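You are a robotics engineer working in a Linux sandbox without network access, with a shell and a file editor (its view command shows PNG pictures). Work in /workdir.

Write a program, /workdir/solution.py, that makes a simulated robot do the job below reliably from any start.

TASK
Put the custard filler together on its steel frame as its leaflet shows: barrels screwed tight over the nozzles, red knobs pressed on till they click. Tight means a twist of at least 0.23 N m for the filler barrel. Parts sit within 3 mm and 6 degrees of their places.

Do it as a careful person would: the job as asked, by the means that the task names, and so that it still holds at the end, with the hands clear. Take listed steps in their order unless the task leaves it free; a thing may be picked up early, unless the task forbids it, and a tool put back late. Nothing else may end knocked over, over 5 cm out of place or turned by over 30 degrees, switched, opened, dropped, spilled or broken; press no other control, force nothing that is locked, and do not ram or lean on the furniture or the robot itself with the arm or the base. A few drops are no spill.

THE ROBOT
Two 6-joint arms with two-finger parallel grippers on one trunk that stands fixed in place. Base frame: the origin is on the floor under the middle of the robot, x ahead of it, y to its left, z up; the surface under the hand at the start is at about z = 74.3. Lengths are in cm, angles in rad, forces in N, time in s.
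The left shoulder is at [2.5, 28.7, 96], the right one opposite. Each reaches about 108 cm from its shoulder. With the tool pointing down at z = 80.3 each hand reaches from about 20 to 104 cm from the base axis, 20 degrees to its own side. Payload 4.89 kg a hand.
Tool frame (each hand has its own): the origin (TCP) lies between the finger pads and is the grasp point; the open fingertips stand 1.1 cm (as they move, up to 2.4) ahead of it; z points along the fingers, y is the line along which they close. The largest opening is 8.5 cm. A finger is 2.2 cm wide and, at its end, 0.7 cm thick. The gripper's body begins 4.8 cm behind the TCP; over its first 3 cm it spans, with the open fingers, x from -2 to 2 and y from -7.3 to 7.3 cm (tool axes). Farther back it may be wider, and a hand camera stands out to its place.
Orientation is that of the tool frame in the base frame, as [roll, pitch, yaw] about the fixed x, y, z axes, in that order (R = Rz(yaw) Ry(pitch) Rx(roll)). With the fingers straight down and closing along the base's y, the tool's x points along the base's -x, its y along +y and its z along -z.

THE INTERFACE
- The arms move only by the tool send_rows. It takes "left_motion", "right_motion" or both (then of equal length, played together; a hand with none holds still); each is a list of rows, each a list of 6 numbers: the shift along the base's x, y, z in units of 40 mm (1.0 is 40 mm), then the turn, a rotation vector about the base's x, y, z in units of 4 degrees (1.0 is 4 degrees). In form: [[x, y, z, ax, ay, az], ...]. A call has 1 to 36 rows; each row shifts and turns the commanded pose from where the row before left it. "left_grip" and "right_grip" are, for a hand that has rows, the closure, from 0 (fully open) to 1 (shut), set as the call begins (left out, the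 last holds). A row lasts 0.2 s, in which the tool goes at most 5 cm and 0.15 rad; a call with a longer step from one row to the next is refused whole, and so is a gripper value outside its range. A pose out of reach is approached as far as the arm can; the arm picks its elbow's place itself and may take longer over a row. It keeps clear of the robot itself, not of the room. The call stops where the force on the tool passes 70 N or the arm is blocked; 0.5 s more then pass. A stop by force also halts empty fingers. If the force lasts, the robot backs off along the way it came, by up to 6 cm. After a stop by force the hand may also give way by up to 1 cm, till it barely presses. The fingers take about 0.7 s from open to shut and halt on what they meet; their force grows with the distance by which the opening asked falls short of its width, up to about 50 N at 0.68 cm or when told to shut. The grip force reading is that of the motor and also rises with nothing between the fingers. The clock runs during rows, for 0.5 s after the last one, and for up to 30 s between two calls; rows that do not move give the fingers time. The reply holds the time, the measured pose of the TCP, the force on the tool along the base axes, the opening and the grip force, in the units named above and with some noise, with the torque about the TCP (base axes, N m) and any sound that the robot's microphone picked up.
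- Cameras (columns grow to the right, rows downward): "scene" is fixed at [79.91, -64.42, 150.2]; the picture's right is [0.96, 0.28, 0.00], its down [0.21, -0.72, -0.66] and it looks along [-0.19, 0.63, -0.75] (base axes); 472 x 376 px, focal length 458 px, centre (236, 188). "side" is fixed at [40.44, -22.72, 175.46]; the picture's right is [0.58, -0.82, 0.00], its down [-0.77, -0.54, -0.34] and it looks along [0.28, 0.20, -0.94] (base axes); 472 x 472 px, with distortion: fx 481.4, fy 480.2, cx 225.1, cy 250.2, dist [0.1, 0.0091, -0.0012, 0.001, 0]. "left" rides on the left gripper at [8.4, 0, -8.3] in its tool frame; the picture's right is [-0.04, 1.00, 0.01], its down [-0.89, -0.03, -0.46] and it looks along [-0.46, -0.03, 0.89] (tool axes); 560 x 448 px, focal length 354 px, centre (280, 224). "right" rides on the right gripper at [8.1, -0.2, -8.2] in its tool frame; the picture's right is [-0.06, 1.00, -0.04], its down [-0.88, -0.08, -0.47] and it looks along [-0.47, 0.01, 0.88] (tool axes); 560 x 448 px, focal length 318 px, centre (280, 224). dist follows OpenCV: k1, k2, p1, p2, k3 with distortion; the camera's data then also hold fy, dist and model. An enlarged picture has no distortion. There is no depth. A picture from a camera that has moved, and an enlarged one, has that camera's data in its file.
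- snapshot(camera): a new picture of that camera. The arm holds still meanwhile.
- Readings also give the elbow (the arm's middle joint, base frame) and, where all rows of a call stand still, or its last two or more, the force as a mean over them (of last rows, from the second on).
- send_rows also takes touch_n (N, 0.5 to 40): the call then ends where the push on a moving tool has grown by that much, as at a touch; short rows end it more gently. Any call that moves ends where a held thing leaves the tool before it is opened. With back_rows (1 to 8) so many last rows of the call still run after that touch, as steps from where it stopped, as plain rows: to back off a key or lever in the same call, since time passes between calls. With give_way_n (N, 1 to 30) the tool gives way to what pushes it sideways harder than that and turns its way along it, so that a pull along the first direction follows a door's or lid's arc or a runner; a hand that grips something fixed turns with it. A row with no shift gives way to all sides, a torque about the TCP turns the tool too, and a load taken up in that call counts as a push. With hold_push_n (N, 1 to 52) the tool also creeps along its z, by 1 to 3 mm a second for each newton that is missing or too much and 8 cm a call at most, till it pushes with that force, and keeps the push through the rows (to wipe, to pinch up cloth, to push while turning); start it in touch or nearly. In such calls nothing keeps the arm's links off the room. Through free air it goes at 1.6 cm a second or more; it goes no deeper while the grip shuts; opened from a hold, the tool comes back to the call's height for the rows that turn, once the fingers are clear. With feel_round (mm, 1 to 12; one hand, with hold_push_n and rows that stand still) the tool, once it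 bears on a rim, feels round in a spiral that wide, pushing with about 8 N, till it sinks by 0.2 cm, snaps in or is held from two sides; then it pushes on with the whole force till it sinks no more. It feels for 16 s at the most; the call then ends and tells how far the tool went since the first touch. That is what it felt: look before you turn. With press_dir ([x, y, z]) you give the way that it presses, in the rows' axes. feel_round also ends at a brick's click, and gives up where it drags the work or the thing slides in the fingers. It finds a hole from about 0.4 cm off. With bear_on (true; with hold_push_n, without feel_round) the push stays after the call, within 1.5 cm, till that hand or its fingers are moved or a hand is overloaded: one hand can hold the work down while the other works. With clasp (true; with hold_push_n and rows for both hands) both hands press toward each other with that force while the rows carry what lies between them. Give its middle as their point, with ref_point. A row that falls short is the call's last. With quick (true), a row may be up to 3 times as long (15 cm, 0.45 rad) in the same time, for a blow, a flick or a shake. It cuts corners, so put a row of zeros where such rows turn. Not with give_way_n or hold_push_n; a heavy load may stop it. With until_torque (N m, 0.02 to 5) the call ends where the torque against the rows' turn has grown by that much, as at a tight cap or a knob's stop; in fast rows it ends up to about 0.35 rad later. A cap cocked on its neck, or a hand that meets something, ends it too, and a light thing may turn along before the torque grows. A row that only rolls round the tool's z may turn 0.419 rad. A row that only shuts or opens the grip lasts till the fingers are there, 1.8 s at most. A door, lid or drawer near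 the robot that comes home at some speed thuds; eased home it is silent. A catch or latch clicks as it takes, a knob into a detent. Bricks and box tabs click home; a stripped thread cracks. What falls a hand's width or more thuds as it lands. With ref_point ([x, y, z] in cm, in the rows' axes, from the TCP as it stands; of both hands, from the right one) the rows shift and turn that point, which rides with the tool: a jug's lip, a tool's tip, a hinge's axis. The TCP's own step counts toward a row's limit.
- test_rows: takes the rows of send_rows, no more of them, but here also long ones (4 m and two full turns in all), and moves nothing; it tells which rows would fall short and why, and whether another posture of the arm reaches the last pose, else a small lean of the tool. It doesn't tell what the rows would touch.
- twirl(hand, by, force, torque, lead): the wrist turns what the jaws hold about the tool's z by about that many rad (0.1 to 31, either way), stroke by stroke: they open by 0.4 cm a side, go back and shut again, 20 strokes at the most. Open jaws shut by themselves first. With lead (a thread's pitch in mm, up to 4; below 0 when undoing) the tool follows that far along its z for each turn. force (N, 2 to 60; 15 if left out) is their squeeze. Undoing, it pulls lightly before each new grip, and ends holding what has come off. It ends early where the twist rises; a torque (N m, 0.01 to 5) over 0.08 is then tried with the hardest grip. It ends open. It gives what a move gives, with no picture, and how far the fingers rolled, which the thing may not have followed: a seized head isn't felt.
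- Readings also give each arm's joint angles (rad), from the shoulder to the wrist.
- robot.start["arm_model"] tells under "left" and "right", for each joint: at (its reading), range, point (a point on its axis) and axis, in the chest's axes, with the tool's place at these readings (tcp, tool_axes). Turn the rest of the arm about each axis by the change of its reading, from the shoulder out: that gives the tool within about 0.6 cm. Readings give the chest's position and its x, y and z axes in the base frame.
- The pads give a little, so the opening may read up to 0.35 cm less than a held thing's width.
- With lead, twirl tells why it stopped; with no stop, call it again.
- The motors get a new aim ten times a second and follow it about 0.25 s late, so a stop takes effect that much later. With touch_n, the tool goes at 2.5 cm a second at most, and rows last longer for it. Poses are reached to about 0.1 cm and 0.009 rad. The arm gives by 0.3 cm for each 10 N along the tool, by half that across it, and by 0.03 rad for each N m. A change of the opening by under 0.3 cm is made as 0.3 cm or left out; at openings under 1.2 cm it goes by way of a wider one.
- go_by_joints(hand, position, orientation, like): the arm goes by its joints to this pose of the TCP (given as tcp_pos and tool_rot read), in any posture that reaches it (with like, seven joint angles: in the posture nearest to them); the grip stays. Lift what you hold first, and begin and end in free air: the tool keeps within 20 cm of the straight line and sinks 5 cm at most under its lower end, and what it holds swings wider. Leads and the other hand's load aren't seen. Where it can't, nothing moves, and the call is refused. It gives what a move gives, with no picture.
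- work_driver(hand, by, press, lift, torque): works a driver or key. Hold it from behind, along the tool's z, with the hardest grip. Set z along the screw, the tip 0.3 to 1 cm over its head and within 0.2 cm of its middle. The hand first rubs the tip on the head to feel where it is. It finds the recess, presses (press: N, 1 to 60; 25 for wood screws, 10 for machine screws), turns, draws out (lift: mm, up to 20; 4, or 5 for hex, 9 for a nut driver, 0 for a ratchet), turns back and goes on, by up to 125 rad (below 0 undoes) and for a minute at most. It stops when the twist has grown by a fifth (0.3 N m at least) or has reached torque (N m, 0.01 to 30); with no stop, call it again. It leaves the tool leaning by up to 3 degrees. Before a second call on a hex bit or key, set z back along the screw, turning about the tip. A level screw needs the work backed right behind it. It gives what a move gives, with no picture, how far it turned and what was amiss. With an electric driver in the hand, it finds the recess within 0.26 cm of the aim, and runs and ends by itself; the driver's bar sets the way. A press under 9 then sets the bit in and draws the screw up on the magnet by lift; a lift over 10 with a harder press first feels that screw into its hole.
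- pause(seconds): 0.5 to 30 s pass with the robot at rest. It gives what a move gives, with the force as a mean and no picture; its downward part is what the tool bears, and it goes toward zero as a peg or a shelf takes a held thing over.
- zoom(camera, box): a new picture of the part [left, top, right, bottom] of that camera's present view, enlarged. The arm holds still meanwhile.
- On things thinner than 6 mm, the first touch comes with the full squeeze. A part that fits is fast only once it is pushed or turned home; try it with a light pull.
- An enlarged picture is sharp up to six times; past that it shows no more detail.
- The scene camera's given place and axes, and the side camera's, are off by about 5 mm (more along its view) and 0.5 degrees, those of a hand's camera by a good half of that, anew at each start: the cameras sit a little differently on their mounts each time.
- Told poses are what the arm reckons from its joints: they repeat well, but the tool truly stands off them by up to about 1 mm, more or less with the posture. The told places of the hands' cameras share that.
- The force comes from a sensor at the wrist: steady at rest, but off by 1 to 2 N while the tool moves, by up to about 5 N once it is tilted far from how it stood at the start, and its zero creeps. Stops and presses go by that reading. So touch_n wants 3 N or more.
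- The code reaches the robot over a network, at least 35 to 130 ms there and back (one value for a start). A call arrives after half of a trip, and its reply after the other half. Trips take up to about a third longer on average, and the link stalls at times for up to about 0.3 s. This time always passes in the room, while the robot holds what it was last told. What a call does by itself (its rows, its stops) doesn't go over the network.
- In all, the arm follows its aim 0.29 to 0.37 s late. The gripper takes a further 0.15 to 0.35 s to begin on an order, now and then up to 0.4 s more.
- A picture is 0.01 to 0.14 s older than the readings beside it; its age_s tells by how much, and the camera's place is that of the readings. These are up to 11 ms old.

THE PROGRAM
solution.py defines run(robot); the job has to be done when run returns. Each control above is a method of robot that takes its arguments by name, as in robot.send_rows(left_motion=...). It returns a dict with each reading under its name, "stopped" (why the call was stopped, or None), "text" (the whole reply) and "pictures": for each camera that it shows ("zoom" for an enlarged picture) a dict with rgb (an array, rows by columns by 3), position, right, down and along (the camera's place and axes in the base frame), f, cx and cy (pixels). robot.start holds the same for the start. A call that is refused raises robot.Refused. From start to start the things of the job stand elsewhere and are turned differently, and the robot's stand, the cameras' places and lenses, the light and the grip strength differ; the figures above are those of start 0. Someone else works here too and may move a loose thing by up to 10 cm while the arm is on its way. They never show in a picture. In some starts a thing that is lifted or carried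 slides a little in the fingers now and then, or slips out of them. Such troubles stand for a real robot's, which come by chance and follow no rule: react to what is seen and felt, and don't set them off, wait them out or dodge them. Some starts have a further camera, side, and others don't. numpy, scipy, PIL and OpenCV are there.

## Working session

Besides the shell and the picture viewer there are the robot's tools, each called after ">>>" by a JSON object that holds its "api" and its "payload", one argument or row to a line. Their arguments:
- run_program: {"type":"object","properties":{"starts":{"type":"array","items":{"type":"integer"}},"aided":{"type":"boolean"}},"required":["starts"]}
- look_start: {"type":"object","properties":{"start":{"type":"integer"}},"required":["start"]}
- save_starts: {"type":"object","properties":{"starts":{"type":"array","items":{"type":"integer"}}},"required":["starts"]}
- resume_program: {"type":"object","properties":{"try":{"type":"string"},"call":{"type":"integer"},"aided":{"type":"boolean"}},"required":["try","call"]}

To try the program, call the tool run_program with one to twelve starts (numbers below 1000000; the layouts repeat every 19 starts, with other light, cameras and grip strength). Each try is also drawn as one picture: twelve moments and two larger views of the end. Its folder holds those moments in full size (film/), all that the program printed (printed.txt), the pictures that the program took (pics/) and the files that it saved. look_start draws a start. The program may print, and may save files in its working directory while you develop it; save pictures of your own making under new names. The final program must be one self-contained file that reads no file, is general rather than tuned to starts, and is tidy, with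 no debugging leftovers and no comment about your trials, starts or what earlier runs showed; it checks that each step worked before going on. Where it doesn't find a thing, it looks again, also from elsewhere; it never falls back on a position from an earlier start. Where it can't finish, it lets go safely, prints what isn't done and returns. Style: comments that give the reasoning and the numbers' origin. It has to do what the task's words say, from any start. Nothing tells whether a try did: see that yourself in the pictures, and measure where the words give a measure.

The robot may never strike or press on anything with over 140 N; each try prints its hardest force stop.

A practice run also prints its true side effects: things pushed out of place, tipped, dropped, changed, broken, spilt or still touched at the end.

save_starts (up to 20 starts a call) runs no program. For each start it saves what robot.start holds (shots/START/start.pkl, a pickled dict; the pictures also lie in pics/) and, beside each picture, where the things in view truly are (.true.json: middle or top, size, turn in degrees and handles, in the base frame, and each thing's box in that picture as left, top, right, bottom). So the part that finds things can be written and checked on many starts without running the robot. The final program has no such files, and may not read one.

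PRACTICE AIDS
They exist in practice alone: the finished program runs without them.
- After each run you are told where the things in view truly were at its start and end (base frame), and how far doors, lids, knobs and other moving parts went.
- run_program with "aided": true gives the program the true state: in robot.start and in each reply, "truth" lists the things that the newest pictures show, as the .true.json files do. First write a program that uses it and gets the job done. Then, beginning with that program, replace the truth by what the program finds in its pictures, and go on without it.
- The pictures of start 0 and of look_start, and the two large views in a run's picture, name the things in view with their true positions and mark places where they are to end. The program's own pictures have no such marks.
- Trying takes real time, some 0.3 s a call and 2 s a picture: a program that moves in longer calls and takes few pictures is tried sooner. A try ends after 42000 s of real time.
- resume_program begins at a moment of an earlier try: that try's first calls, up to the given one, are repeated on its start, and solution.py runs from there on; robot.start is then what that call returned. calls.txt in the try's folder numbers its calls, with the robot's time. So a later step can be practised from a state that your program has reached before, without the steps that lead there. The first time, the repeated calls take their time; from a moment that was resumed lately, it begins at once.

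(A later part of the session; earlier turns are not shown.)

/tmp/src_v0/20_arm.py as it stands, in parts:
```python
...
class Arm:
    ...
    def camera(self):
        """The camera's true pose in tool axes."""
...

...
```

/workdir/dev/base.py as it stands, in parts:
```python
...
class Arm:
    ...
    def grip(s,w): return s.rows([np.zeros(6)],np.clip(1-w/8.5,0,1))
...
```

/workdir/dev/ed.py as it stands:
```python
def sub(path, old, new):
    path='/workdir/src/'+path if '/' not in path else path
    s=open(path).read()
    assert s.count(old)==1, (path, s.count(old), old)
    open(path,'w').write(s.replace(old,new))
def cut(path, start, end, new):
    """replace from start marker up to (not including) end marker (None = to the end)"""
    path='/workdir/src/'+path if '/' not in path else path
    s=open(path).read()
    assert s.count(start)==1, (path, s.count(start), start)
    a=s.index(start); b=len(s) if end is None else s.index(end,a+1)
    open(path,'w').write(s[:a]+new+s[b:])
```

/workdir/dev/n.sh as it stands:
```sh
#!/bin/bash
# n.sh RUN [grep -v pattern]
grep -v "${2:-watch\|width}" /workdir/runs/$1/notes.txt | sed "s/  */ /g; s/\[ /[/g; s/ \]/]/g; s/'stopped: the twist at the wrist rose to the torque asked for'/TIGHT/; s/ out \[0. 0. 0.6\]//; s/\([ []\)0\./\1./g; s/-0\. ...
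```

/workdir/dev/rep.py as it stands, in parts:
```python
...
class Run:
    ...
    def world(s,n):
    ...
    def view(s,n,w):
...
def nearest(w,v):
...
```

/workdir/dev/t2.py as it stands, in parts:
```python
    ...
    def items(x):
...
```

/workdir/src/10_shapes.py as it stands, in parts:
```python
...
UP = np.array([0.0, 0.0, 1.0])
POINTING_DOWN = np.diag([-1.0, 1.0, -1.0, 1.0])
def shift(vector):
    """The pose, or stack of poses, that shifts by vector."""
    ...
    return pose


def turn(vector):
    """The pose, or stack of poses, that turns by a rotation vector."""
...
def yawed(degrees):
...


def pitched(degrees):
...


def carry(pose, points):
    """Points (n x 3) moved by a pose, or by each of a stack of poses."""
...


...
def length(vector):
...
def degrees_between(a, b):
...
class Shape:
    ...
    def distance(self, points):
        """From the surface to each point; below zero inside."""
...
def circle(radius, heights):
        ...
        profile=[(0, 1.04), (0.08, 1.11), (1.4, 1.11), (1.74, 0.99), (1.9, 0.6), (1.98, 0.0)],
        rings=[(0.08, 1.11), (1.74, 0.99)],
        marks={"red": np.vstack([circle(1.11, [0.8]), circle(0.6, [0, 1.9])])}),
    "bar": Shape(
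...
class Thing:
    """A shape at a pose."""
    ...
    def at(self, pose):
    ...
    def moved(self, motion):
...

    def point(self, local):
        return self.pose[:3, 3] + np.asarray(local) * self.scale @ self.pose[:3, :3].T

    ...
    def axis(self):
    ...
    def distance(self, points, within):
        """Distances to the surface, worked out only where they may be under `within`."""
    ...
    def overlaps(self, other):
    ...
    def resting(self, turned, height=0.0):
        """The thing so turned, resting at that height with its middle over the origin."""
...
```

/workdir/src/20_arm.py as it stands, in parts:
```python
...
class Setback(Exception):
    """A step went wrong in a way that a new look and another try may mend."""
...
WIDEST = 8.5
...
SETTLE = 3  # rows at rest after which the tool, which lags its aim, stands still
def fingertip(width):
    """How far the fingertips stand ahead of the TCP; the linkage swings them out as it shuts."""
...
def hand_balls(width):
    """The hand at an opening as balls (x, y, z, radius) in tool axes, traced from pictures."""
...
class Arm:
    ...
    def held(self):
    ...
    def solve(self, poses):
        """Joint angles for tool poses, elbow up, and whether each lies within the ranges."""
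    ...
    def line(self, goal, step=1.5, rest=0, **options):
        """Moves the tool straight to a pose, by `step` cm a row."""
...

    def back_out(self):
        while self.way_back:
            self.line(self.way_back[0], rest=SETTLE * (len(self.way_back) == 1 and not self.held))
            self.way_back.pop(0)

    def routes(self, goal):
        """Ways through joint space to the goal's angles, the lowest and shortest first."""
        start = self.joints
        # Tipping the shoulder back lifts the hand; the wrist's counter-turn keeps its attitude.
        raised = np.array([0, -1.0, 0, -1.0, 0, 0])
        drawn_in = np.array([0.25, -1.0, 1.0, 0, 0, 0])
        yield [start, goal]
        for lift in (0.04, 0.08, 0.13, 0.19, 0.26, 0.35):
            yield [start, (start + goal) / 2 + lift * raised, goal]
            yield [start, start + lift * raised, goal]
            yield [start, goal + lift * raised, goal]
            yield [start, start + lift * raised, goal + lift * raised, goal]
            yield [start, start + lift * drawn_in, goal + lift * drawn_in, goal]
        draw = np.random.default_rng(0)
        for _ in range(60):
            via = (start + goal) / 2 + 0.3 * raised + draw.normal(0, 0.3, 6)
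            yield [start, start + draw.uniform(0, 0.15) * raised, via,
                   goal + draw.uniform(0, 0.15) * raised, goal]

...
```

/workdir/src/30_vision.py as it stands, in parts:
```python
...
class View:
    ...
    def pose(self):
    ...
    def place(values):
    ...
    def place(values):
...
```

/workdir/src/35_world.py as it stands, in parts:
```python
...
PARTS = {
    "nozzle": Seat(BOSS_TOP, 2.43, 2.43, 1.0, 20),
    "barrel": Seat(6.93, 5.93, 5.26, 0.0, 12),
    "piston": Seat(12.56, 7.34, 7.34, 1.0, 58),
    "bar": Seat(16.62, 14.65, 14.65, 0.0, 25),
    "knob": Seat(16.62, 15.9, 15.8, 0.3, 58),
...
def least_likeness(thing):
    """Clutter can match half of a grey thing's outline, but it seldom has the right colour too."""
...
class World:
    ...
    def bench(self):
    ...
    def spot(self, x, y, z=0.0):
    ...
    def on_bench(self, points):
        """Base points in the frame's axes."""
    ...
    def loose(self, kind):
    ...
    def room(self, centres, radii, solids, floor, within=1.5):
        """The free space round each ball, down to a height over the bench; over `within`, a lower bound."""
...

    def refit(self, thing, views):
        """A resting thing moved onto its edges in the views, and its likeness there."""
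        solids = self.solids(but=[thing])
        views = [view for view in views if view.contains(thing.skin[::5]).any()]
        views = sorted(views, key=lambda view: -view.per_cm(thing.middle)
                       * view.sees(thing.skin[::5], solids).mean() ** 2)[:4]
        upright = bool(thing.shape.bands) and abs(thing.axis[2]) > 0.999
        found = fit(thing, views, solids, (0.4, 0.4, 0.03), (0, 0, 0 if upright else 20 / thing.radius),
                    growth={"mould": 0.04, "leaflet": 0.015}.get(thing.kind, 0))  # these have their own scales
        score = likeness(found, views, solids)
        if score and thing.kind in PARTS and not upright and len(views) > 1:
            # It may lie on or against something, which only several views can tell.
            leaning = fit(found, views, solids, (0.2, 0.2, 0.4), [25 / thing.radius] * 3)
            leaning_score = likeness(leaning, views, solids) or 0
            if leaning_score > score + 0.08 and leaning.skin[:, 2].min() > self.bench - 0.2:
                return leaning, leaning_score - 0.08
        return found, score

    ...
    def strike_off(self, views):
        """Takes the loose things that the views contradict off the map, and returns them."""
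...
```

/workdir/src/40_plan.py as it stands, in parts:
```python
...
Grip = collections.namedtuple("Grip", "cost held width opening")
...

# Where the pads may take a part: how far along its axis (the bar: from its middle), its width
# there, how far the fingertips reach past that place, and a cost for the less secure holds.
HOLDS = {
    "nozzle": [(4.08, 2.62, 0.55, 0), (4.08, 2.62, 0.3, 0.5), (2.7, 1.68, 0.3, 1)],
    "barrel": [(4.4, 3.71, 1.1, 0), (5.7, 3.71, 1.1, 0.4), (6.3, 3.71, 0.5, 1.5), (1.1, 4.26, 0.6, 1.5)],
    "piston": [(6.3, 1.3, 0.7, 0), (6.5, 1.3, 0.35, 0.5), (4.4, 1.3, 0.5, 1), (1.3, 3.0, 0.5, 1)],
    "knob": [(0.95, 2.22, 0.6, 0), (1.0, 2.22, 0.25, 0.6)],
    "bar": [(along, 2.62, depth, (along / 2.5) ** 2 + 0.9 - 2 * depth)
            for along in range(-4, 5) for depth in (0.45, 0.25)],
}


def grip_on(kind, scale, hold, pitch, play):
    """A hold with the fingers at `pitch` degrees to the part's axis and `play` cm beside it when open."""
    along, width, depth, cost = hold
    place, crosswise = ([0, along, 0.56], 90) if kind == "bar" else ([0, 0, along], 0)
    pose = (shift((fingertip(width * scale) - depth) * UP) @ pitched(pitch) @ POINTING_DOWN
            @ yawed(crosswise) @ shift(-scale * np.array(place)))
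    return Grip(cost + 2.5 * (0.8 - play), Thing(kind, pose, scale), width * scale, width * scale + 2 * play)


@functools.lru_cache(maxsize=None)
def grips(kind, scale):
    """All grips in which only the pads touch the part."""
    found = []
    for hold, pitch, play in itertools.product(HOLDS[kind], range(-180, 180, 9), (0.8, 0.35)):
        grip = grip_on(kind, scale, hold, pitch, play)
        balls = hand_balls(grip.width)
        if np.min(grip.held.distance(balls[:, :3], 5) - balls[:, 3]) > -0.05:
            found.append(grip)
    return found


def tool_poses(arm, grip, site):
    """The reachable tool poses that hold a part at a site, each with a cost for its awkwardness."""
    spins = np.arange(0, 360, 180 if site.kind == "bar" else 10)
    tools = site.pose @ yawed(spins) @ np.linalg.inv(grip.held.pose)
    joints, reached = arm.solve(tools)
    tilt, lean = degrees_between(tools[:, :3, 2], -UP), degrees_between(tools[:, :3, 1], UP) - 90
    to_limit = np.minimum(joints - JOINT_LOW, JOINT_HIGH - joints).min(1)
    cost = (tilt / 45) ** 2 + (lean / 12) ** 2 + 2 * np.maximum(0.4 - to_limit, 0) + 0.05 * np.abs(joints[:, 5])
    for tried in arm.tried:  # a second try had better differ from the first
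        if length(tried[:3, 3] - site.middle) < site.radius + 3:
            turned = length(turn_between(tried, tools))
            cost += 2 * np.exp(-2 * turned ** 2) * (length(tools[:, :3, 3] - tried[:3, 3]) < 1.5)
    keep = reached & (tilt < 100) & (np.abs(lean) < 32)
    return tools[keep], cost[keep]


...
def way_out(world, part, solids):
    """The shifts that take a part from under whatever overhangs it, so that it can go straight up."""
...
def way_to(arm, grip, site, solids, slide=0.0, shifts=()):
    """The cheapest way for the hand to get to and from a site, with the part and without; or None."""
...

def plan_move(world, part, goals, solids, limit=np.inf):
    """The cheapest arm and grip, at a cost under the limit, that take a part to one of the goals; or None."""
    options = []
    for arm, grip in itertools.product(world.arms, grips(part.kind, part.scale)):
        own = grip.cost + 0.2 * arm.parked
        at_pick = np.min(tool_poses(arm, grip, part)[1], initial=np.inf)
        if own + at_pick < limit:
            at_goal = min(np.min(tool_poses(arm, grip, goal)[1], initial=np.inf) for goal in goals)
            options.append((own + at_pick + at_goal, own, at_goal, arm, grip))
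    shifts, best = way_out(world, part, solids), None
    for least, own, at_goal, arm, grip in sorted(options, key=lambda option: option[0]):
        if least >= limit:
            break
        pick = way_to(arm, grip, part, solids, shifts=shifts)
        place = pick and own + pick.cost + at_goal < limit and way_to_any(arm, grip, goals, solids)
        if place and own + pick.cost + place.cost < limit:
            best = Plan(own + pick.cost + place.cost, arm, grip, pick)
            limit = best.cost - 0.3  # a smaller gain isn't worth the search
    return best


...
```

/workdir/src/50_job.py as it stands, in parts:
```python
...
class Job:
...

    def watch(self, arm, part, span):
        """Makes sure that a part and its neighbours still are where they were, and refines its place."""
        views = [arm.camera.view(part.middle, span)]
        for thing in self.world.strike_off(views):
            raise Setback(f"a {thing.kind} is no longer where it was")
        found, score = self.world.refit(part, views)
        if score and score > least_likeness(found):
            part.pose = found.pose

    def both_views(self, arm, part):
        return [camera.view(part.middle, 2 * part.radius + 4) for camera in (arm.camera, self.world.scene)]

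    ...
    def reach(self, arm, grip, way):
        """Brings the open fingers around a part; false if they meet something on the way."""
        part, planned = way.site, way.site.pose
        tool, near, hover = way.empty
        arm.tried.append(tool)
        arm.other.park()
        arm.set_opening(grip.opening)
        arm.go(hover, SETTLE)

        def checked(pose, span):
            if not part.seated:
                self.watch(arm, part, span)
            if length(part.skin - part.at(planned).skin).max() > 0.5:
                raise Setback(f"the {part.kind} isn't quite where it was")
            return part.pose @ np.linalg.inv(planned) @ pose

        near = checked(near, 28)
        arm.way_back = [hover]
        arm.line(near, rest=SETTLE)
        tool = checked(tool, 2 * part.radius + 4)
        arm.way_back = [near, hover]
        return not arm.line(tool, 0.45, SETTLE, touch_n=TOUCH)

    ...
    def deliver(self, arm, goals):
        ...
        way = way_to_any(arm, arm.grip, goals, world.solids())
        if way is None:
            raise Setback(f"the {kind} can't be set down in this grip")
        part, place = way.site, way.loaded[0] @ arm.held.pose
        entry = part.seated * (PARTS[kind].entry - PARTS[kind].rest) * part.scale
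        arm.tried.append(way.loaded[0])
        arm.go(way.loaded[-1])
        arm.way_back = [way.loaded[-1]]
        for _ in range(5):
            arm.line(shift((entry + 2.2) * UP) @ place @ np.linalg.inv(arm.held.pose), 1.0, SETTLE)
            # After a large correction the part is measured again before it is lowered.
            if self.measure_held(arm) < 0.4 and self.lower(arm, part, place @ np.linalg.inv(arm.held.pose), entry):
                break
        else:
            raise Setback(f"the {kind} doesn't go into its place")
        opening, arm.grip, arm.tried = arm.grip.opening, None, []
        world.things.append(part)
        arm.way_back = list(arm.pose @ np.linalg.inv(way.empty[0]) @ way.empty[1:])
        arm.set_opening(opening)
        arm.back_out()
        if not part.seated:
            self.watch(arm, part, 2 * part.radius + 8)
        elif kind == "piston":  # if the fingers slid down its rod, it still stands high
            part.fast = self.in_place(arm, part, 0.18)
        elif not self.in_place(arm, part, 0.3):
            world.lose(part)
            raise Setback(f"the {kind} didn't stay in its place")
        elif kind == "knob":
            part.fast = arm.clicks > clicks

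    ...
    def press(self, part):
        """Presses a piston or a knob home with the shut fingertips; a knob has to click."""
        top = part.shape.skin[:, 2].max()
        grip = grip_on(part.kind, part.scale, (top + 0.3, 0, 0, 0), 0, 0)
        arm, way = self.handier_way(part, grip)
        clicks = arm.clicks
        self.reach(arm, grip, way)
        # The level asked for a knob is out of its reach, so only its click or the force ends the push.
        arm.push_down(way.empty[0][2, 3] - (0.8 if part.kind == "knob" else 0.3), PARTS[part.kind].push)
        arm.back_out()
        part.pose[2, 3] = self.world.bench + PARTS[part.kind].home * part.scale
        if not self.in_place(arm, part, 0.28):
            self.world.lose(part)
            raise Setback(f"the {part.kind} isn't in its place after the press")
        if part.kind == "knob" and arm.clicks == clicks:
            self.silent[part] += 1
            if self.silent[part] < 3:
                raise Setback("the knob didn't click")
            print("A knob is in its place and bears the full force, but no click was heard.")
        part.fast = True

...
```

View /workdir/pics/m1.png

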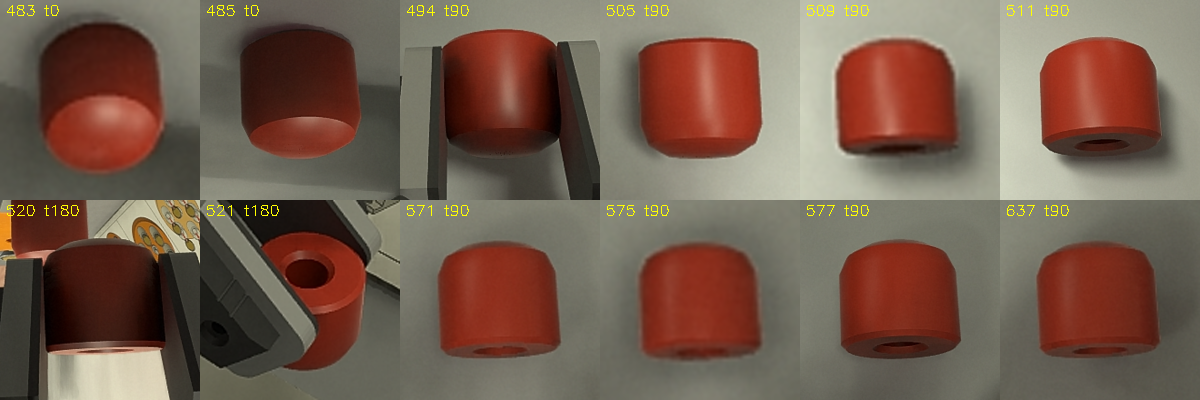

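```bash
cd /workdir/dev && cat > /tmp/e6.py <<'EOF'
from ed import *
sub('10_shapes.py', 'rings=[(0.08, 1.11), (1.74, 0.99)],', 'rings=[(0, 0.42), (0.08, 1.11), (1.74, 0.99)],')
sub('10_shapes.py', '''marks={"red": np.vstack([circle(1.11, [0.8]), circle(0.6, [0, 1.9])])}),''', '''marks={"red": np.vstack([circle(1.11, [0.8]), circle(0.75, [0]), circle(0.6, [1.9])])}, step=0.15),''')
EOF
PYTHONPATH=. python /tmp/e6.py; cat > t15.py <<'EOF'
from rep import *
def flip(t): return t.at(t.pose@shift(t.shape.middle*t.scale)@pitched(180)@shift(-t.shape.middle*t.scale))
for d in sys.argv[1:]:
    r=Run(d); out=[]
    for m in r.meta:
        if 'watch' not in m['tag'] or m['n']>900: continue
        w=r.world(m['n']); v=r.view(m['n'],w); t=nearest(w,v)
        if t.kind!='knob' or t.seated: continue
        if d=='016_start214' and m['n']>480: t=flip(t)
        a=w.refit(t,[v]); w.things=[x for x in w.things if length(x.middle-t.middle)>.5]; a=w.refit(t,[v])[1]; b=w.refit(flip(t),[v])[1]
        out.append(f"{m['n']}:t{t.tilt:.0f} {a or 0:.2f}/{b or 0:.2f}")
    first=[m for m in r.meta if 'watch' in m['tag']][0]; w=r.world(first['n'])
    views=[r.view(m['n'],w) for m in r.meta if m['n']<first['n'] and 'find_frame' not in m['tag']]
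    for t in w.loose('knob'):
        w.things.remove(t)
        if t.tilt>90: t=flip(t)
        out.append(f"S {w.refit(t,views)[1]:.2f}/{w.refit(flip(t),views)[1]:.2f}")
    print(d,' '.join(out))
EOF
(python t15.py 016_start{214,204,205} & python t15.py 016_start{194,196,200,202,207}; wait)
```

```text
016_start214 413:t0 0.95/0.59 415:t0 1.00/0.66 448:t0 0.94/0.60 450:t0 0.97/0.74 485:t0 0.98/0.69 505:t90 0.88/0.68 509:t90 0.75/0.51 511:t90 0.99/0.74 571:t90 0.75/0.81 575:t90 0.68/0.80 577:t90 0.98/0.88 637:t90 0.89/0.78 641:t90 0.73/0.62 643:t90 0.98/0.88 703:t90 0.76/0.86 707:t90 0.71/0.64 709:t90 0.92/0.88 769:t90 0.86/0.75 773:t90 0.78/0.88 775:t90 0.95/0.87 838:t90 0.77/0.86 842:t90 0.71/0.76 844:t90 0.93/0.87 S 0.93/0.48 S 0.96/0.47 S 0.75/0.62
016_start204 438:t0 0.94/0.57 440:t0 0.99/0.71 473:t0 0.94/0.54 475:t0 0.99/0.71 491:t0 0.94/0.56 493:t0 0.99/0.68 527:t0 0.95/0.54 529:t0 0.99/0.77 S 0.85/0.65 S 0.90/0.48 S 0.87/0.54
016_start205 472:t0 0.95/0.56 474:t0 0.99/0.72 509:t0 0.92/0.56 511:t0 0.99/0.73 547:t0 0.94/0.63 549:t0 1.00/0.70 S 0.87/0.45 S 0.91/0.56 S 0.85/0.61
016_start194 361:t0 0.94/0.54 363:t0 0.99/0.72 400:t0 0.94/0.52 402:t0 0.99/0.65 438:t0 0.94/0.52 440:t0 0.97/0.83 S 0.95/0.45 S 0.83/0.60 S 0.93/0.47
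016_start196 381:t0 0.94/0.55 383:t0 0.99/0.66 415:t0 0.92/0.55 417:t0 1.00/0.72 450:t0 0.98/0.58 452:t0 0.99/0.69 S 0.97/0.50 S 0.91/0.49 S 0.91/0.38
016_start200 286:t0 0.97/0.56 389:t0 0.95/0.56 391:t0 0.99/0.64 424:t0 0.95/0.52 426:t0 1.00/0.72 461:t0 0.94/0.58 463:t0 0.99/0.70 S 0.97/0.62 S 0.92/0.51 S 0.89/0.51
016_start202 417:t0 0.92/0.54 419:t0 0.99/0.78 441:t0 0.95/0.54 443:t0 0.99/0.64 465:t0 0.95/0.54 467:t0 0.97/0.72 S 0.93/0.49 S 0.91/0.58 S 0.92/0.46
016_start207 394:t0 0.95/0.48 396:t0 1.00/0.66 431:t0 0.91/0.53 433:t0 0.89/0.59 472:t0 0.99/0.58 S 0.95/0.49 S 0.94/0.52 S 0.93/0.52
```

```bash
cd /workdir/dev; cat > /tmp/e7.py <<'EOF'
from ed import *
sub('10_shapes.py', '''    def point(self, local):
''', '''    def end_for_end(self):
        middle = shift(self.shape.middle * self.scale)
        return self.at(self.pose @ middle @ pitched(180) @ np.linalg.inv(middle))

    def point(self, local):
''')
sub('35_world.py', '''    def refit(self, thing, views):
        """A resting thing moved onto its edges in the views, and its likeness there."""
        solids = self.solids(but=[thing])
''', '''    def refit(self, thing, views, instead_of=None):
        """A resting thing moved onto its edges in the views, and its likeness there."""
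        solids = self.solids(but=[thing, instead_of])
''')
cut('50_job.py', '    def watch(self, arm, part, span):', '    def both_views', '''    def watch(self, arm, part, close):
        """Makes sure that a part and its neighbours still are where they were, and refines its place."""
        views = [arm.camera.view(part.middle, 2 * part.radius + 4 if close else 28)]
        for thing in self.world.strike_off(views):
            raise Setback(f"a {thing.kind} is no longer where it was")
        # Only a close view tells a knob's dome from the end with the hole.
        guesses = [part] + [part.end_for_end()] * (close and part.kind == "knob")
        best_score = least_likeness(part)
        for found, score in [self.world.refit(guess, views, part) for guess in guesses]:
            if score and score > best_score:
                part.pose, best_score = found.pose, score + 0.02

''')
cut('50_job.py', '        def checked(pose, span):', '        arm.way_back = [near, hover]', '''        def checked(pose, close):
            if not part.seated:
                self.watch(arm, part, close)
            if length(part.skin - part.at(planned).skin).max() > 0.5:
                raise Setback(f"the {part.kind} doesn't lie quite as it seemed to")
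            return part.pose @ np.linalg.inv(planned) @ pose

        near = checked(near, close=False)
        arm.way_back = [hover]
        arm.line(near, rest=SETTLE)
        tool = checked(tool, close=True)
''')
sub('50_job.py', 'self.watch(arm, part, 2 * part.radius + 8)', 'self.watch(arm, part, close=False)')
sub('50_job.py', '''        else:
            raise Setback(f"the {kind} doesn't go into its place")
''', '''        else:
            if kind == "knob" and part.seated:  # so it must be its dome that meets the pin
                arm.grip = arm.grip._replace(held=arm.held.end_for_end())
            raise Setback(f"the {kind} doesn't go into its place")
''')
sub('50_job.py', 'for _ in range(5):\n            arm.line(shift((entry', 'for _ in range(4):\n            arm.line(shift((entry')
cut('20_arm.py', '    def back_out(self):', '    def routes', '''    def back_out(self):
        """Takes the way back without turning, since a twirl may have left the wrist near a joint's end."""
        while self.way_back:
            goal = self.aim.copy()
            goal[:, 3] = self.way_back[0][:, 3]
            self.line(goal, rest=SETTLE * (len(self.way_back) == 1 and not self.held))
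            self.way_back.pop(0)

''')
EOF
PYTHONPATH=. python /tmp/e7.py
./n.sh 016_start206 xx 200 | tail -7; python - <<'EOF'
from rep import *
r=Run('016_start206'); w=r.world(r.meta[-1]['n']); t=w.loose('nozzle')[0]
print(w.on_bench(t.middle), t.axis@w.frame.pose[:3,:3], w.frame.scale)
print([(x.kind,w.on_bench(x.middle).round(1)) for x in w.things if length(x.middle-t.middle)<22 and x is not t], w.on_bench([x for x in w.things if x.kind=='leaflet'][0].pose[:3,3]))
print(way_out(w,t,w.solids(but=[t])))
print(plan_move(w,t,[t],w.solids(but=[t])), plan_move(w,t,[t],[w.frame]) is not None)
EOF
```

```text
123 210s watch [-.08 .06 -.] err [-.02 -.01 .03] tilt .0/0 bar0.96 barr0.85 nozz0.77 knob0.79 nozz0.91
125 212s watch [.02 -.01 -.01] err [. -.02 .02] tilt .0/0 nozz0.96 nozz0.96
130 220s width 2.65 / 2.66
135 227s held [.03 -.01 .01] [.2 . -.] before err [-. .07 -.01] tilt .2/1 after err [.01 .1 -.01] tilt .5/1 nozz0.94 nozz0.94 nozz0.94 nozz0.94
138 236s lower True [.06 .02 .14] tilt 0 seat F .8 
143 240s in_place True seen [. -.01 .05] .4 err [.05 .05 .01] tilt .0/0 nozz0.98
145 248s real 382 cpu 48 {'test_rows': 12, 'send_rows': 202, 'zoom': 35} views 40
[ 5.59 -3.69  0.94] [-0.89  0.39  0.22] 1.014772439962261
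[('bar', array([-15.5,  -0.2,   2. ])), ('barrel', array([10. , 14.3,  2.1])), ('rest', array([-13.4,  -1.3,   0.7])), ('piston', array([  7.4, -12.9,   4.7])), ('piston', array([11. ,  6.2,  4.7])), ('piston', array([-6.4, -3.3,  4.7])), ('knob', array([ -0.6, -20.9,   1. ])), ('nozzle', array([0. , 0. , 4.7])), ('nozzle', array([-0. , -7.1,  4.7]))] [18.07 -0.19  0.55]
[array([0. , 0. , 0.6]), array([ 1.19, -0.12,  0.6 ])]
None False
```

```bash
cd /workdir/dev && cat > /tmp/e8.py <<'EOF'
from ed import *
cut('40_plan.py', '# Where the pads may take a part', 'def tool_poses', '''# Where the pads may take a part: how far along its axis (the bar: from its middle), its width
# there, how far the fingertips reach past that place, a cost for the less secure holds, and by
# how many degrees the fingers close askew to its diameter.
Hold = collections.namedtuple("Hold", "along width depth cost skew", defaults=[0, 0])
HOLDS = {
    "nozzle": [Hold(4.08, 2.62, 0.55), Hold(4.08, 2.62, 0.3, 0.5), Hold(2.4, 1.68, 0.3, 1)],
    "barrel": [Hold(4.4, 3.71, 1.1), Hold(5.7, 3.71, 1.1, 0.4), Hold(6.3, 3.71, 0.5, 1.5), Hold(1.1, 4.26, 0.6, 1.5)],
    "piston": [Hold(6.3, 1.3, 0.7), Hold(6.5, 1.3, 0.35, 0.5), Hold(4.4, 1.3, 0.5, 1), Hold(1.3, 3.0, 0.5, 1)],
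    "knob": [Hold(0.95, 2.22, 0.6), Hold(1.0, 2.22, 0.25, 0.6)],
    "bar": [Hold(along, 2.62, depth, (along / 2.5) ** 2 + 0.9 - 2 * depth)
            for along in range(-4, 5) for depth in (0.45, 0.25)],
}
# These are just good enough to fish a part out of a corner that it has rolled into.
MAKESHIFT_HOLDS = {
    "nozzle": [Hold(1.5, 1.68, 0.2, 2)] + [Hold(4.12, 2.62, 0.3, 2, side * 30) for side in (-1, 1)]
    + [Hold(2.25, 4.5, 0.3, 2, side * 90) for side in (-1, 1)],
    "barrel": [Hold(3.65, 7.3, 0.3, 2, side * 90) for side in (-1, 1)]
    + [Hold(0.9, 4.7, 0.3, 3, side * 25) for side in (-1, 1)],
    "piston": [Hold(8.5, 0.75, 0.3, 2)] + [Hold(1.27, 3.9, 0.3, 2, side * 38) for side in (-1, 1)],
    "knob": [Hold(0.85, 2.66, 0.3, 2, side * 45) for side in (-1, 1)]
    + [Hold(1.0, 1.98, 0.3, 2, side * 90) for side in (-1, 1)],
    "bar": [Hold(side * along, 2.62, 0.4, along / 2) for side in (-1, 1) for along in (5.5, 8)]
    + [Hold(along, 1.12, 0.6, 2, side * 90) for side in (-1, 1) for along in (-3, 3)],
}


def grip_on(kind, scale, hold, pitch, play):
    """A hold with the fingers at `pitch` degrees to the part's axis and `play` cm beside it when open."""
    place, crosswise = ([0, hold.along, 0.56], 90) if kind == "bar" else ([0, 0, hold.along], 0)
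    width = hold.width * scale
    pose = (shift((fingertip(width) - hold.depth) * UP) @ pitched(pitch) @ POINTING_DOWN
            @ turn([np.radians(hold.skew), 0, 0]) @ yawed(crosswise) @ shift(-scale * np.array(place)))
    return Grip(hold.cost + 2.5 * (0.8 - play), Thing(kind, pose, scale), width, min(width + 2 * play, WIDEST))


@functools.lru_cache(maxsize=None)
def grips(kind, scale, makeshift):
    """All grips in which only the pads touch the part."""
    holds, step = (HOLDS[kind] + MAKESHIFT_HOLDS[kind], 4) if makeshift else (HOLDS[kind], 9)
    found = []
    for hold, pitch, play in itertools.product(holds, range(-180, 180, step), (0.8, 0.35)[makeshift:]):
        grip = grip_on(kind, scale, hold, pitch, play)
        balls = hand_balls(grip.width)
        if np.min(grip.held.distance(balls[:, :3], 5) - balls[:, 3]) > -0.05:
            found.append(grip)
    return found


''')
sub('40_plan.py', 'def plan_move(world, part, goals, solids, limit=np.inf):', 'def plan_move(world, part, goals, solids, limit=np.inf, makeshift=False):')
sub('40_plan.py', 'grips(part.kind, part.scale)):', 'grips(part.kind, part.scale, makeshift)):')
sub('50_job.py', '(top + 0.3, 0, 0, 0), 0, 0)', 'Hold(top + 0.3, 0, 0), 0, 0)')
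EOF
PYTHONPATH=. python /tmp/e8.py; cat > t16.py <<'EOF'
"""Monte Carlo: can a dropped part near the frame be fished out?"""
from rep import *
kind=sys.argv[1]; N=int(sys.argv[2]); rng=np.random.default_rng(1); tilt={'nozzle':77,'knob':90,'piston':90,'barrel':93}[kind]
for h in MAKESHIFT_HOLDS[kind]:
    print(h.skew,sum(np.min((g:=grip_on(kind,1,h,p,.35)).held.distance(hand_balls(g.width)[:,:3],5)-hand_balls(g.width)[:,3])>-.05 for p in range(-180,180,4)),end='; ')
runs=[Run('016_start%d'%s) for s in (194,196,200,202,207,210,212)]
def can(w,t,so,mk):
    sh=way_out(w,t,so)
    return any(way_to(a,g,t,so,shifts=sh) for g in grips(kind,t.scale,mk) for a in w.arms)
res=collections.defaultdict(list); t0=time.time(); n=0
while n<N:
    r=runs[n%len(runs)]
    m=[m for m in r.meta if sum(k==kind and se for k,P,sc,se,f in m['things'])==1][0]; w=r.world(m['n'])
    for a in w.arms: a.told=a.aim=a.parking; a.joints=a.solve(a.told)[0]
    old=w.loose(kind)[0]; w.things.remove(old); so=w.solids()
    x,y,yaw=rng.uniform(-9,9),rng.uniform(-16,16),rng.uniform(0,360)
    t=old.resting(yawed(w.frame.yaw+yaw)@pitched(tilt)).moved(shift(w.spot(x,y)))
    if any(t.overlaps(o) or o.distance(t.skin,1).min()<0 for o in so): continue
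    n+=1
    k='plain' if can(w,t,so,False) else 'makeshift' if can(w,t,so,True) else 'cleared' if can(w,t,[o for o in so if o.seated or o.kind not in PARTS],True) else 'none'
    res[k].append((round(x,1),round(y),round(yaw)))
print(kind,{k:len(v) for k,v in res.items()},round(time.time()-t0)); print(sorted(res['none']))
EOF
( (python t16.py nozzle 60; python t16.py barrel 60) 2>&1 | tail -6 & (python t16.py knob 60;  python t16.py piston 60) 2>&1 | tail -6; wait)
```

```text
-45 90; 45 90; -90 90; 90 90; knob {'plain': 38, 'makeshift': 10, 'none': 12} 89
[(-2.8, 1, 71), (-2.5, 5, 137), (-2.5, 8, 10), (-2.1, 0, 6), (-1.4, 5, 164), (-1.0, -4, 172), (0.2, 0, 271), (0.7, -2, 345), (1.7, -8, 302), (2.3, 6, 188), (4.9, 1, 220), (6.5, 12, 170)]
0 51; -38 67; 38 67; piston {'plain': 48, 'none': 4, 'makeshift': 4, 'cleared': 4} 63
[(0.2, 0, 271), (0.7, -2, 345), (1.7, -8, 302), (2.7, 3, 12)]
0 67; -30 29; 30 29; -90 90; 90 90; nozzle {'plain': 34, 'cleared': 8, 'none': 13, 'makeshift': 5} 87
[(-5.3, -8, 270), (-5.1, 4, 290), (-3.4, -3, 339), (-2.8, 1, 71), (-2.5, 8, 10), (-2.1, 0, 6), (-1.3, 6, 56), (-1.0, -4, 172), (0.2, 0, 271), (0.7, -2, 345), (2.3, 6, 188), (4.1, 5, 155), (6.5, 12, 170)]
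-90 90; 90 90; -25 31; 25 31; barrel {'plain': 40, 'makeshift': 9, 'none': 8, 'cleared': 3} 80
[(-2.5, 5, 137), (-0.4, 4, 138), (-0.0, -2, 207), (0.6, -4, 318), (2.4, 4, 12), (2.7, 3, 12), (3.1, 6, 59), (4.5, -2, 75)]
```

```bash
cd /workdir/dev && cat > t17.py <<'EOF'
from rep import *
r=Run('016_start202')
for kind,x,y,yaw in [('knob',-2.8,1,71),('knob',-2.1,0,6),('knob',-1,0,6),('nozzle',-5.3,-8,270),('nozzle',-5.1,4,290),('nozzle',-3.4,-3,339),('nozzle',5.6,-3.7,156)]:
    tilt={'nozzle':77,'knob':90,'piston':90,'barrel':93}[kind]
    m=[m for m in r.meta if sum(k==kind and se for k,P,sc,se,f in m['things'])==1][0]; w=r.world(m['n'])
    for a in w.arms: a.told=a.aim=a.parking; a.joints=a.solve(a.told)[0]
    old=w.loose(kind)[0]; so=[o for o in w.solids() if o.seated or o.kind in('frame','leaflet')]
    t=old.resting(yawed(w.frame.yaw+yaw)@pitched(tilt)).moved(shift(w.spot(x,y))); sh=way_out(w,t,so)
    best=[]
    for g in grips(kind,t.scale,True):
        for a in w.arms:
            tools,c=tool_poses(a,g,t)
            if not len(tools): continue
            b=hand_balls(g.opening); room=w.room(carry(tools,b[:,:3]),b[:,3],so,0); i=room.min(1).argmax(); j=room[i].argmin()
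            best.append((round(room[i,j],2),round(degrees_between(tools[i][:3,2],-UP)),b[j].round(1).tolist(),round(g.width,1),bool(room[i,j]>.12 and way_to(a,g,t,so,shifts=sh))))
    best.sort(key=lambda x:-x[0]); print(kind,x,y,yaw,sh[1]@w.frame.pose[:3,:3],any(b[-1] for b in best),str(best[:2]).replace('np.float64',''))
EOF
python t17.py
```

```text
knob -2.8 1 71 [-2.6  1.5  0.6] False [((0.12), 50, [0.8, -1.7, 2.1, 0.4], (2.0), False), ((0.12), 50, [0.8, -1.7, 2.1, 0.4], (2.0), False)]
knob -2.1 0 6 [-2.6  1.5  0.6] True [((0.15), 50, [-0.8, -1.8, 2.1, 0.4], (2.2), True), ((0.15), 50, [-0.8, -1.8, 2.1, 0.4], (2.2), True)]
knob -1 0 6 [-3.9   2.25  0.12] False [((0.04), 62, [-0.8, -1.8, 2.1, 0.4], (2.2), False), ((0.01), 66, [-0.8, -1.8, 2.1, 0.4], (2.2), False)]
nozzle -5.3 -8 270 [0.  0.  0.6] False [((0.14), 25, [-0.8, 2.0, 2.1, 0.4], (2.7), False), ((0.14), 25, [-0.8, 2.0, 2.1, 0.4], (2.7), False)]
nozzle -5.1 4 290 [-0.6 -0.   0.6] False [((0.09), 19, [0.8, 1.6, 2.1, 0.4], (1.7), False), ((0.09), 19, [0.8, 1.6, 2.1, 0.4], (1.7), False)]
nozzle -3.4 -3 339 [-3.  -0.   0.6] False [((0.05), 31, [-0.8, -1.6, 2.1, 0.4], (1.7), False), ((0.05), 31, [0.8, -1.6, 2.1, 0.4], (1.7), False)]
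nozzle 5.6 -3.7 156 [1.2 0.  0.6] True [((0.39), 7, [-0.8, -1.6, 2.1, 0.4], (1.7), True), ((0.39), 7, [-0.8, -1.6, 2.1, 0.4], (1.7), False)]
```

```bash
cd /workdir/dev && cat > /tmp/e9.py <<'EOF'
from ed import *
cut('40_plan.py', 'def grip_on(', 'def tool_poses', '''def grip_on(kind, scale, hold, pitch, play, aside=0):
    """A hold with the fingers at `pitch` degrees to the part's axis and `play` cm beside it when open.

    With the part `aside` of the pads' middle, a slanting finger's lower corner stays off the bench.
    """
    place, crosswise = ([0, hold.along, 0.56], 90) if kind == "bar" else ([0, 0, hold.along], 0)
    width = hold.width * scale
    pose = (shift([aside, 0, fingertip(width) - hold.depth]) @ pitched(pitch) @ POINTING_DOWN
            @ turn([np.radians(hold.skew), 0, 0]) @ yawed(crosswise) @ shift(-scale * np.array(place)))
    return Grip(hold.cost + 2.5 * (0.8 - play), Thing(kind, pose, scale), width, min(width + 2 * play, WIDEST))


@functools.lru_cache(maxsize=None)
def grips(kind, scale, makeshift):
    """All grips in which only the pads touch the part."""
    if makeshift:
        choices = HOLDS[kind] + MAKESHIFT_HOLDS[kind], range(-180, 180, 5), [0.35], (-0.55, -0.25, 0.55)
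    else:
        choices = HOLDS[kind], range(-180, 180, 9), (0.8, 0.35)
    found = []
    for choice in itertools.product(*choices):
        grip = grip_on(kind, scale, *choice)
        balls = hand_balls(grip.width)
        if np.min(grip.held.distance(balls[:, :3], 5) - balls[:, 3]) > -0.05:
            found.append(grip)
    return found


''')
EOF
PYTHONPATH=. python /tmp/e9.py; sed -i '/^for h in MAKESHIFT/,+1d' t16.py
( (python t16.py nozzle 60; python t16.py barrel 60) 2>&1 | tail -6 & (python t16.py knob 60;  python t16.py piston 60) 2>&1 | tail -6; wait)
```

```text
knob {'plain': 38, 'makeshift': 14, 'none': 8} 135
[(-2.5, 5, 137), (-1.4, 5, 164), (-1.0, -4, 172), (0.2, 0, 271), (0.7, -2, 345), (1.7, -8, 302), (2.3, 6, 188), (6.5, 12, 170)]
piston {'plain': 48, 'none': 3, 'makeshift': 5, 'cleared': 4} 86
[(0.2, 0, 271), (0.7, -2, 345), (1.7, -8, 302)]
nozzle {'plain': 34, 'cleared': 9, 'makeshift': 9, 'none': 8} 144
[(-3.4, -3, 339), (-2.8, 1, 71), (-2.5, 8, 10), (-1.3, 6, 56), (0.2, 0, 271), (0.7, -2, 345), (2.3, 6, 188), (6.5, 12, 170)]
barrel {'plain': 40, 'makeshift': 10, 'none': 6, 'cleared': 4} 128
[(-2.5, 5, 137), (-0.4, 4, 138), (-0.0, -2, 207), (0.6, -4, 318), (3.1, 6, 59), (4.5, -2, 75)]
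```

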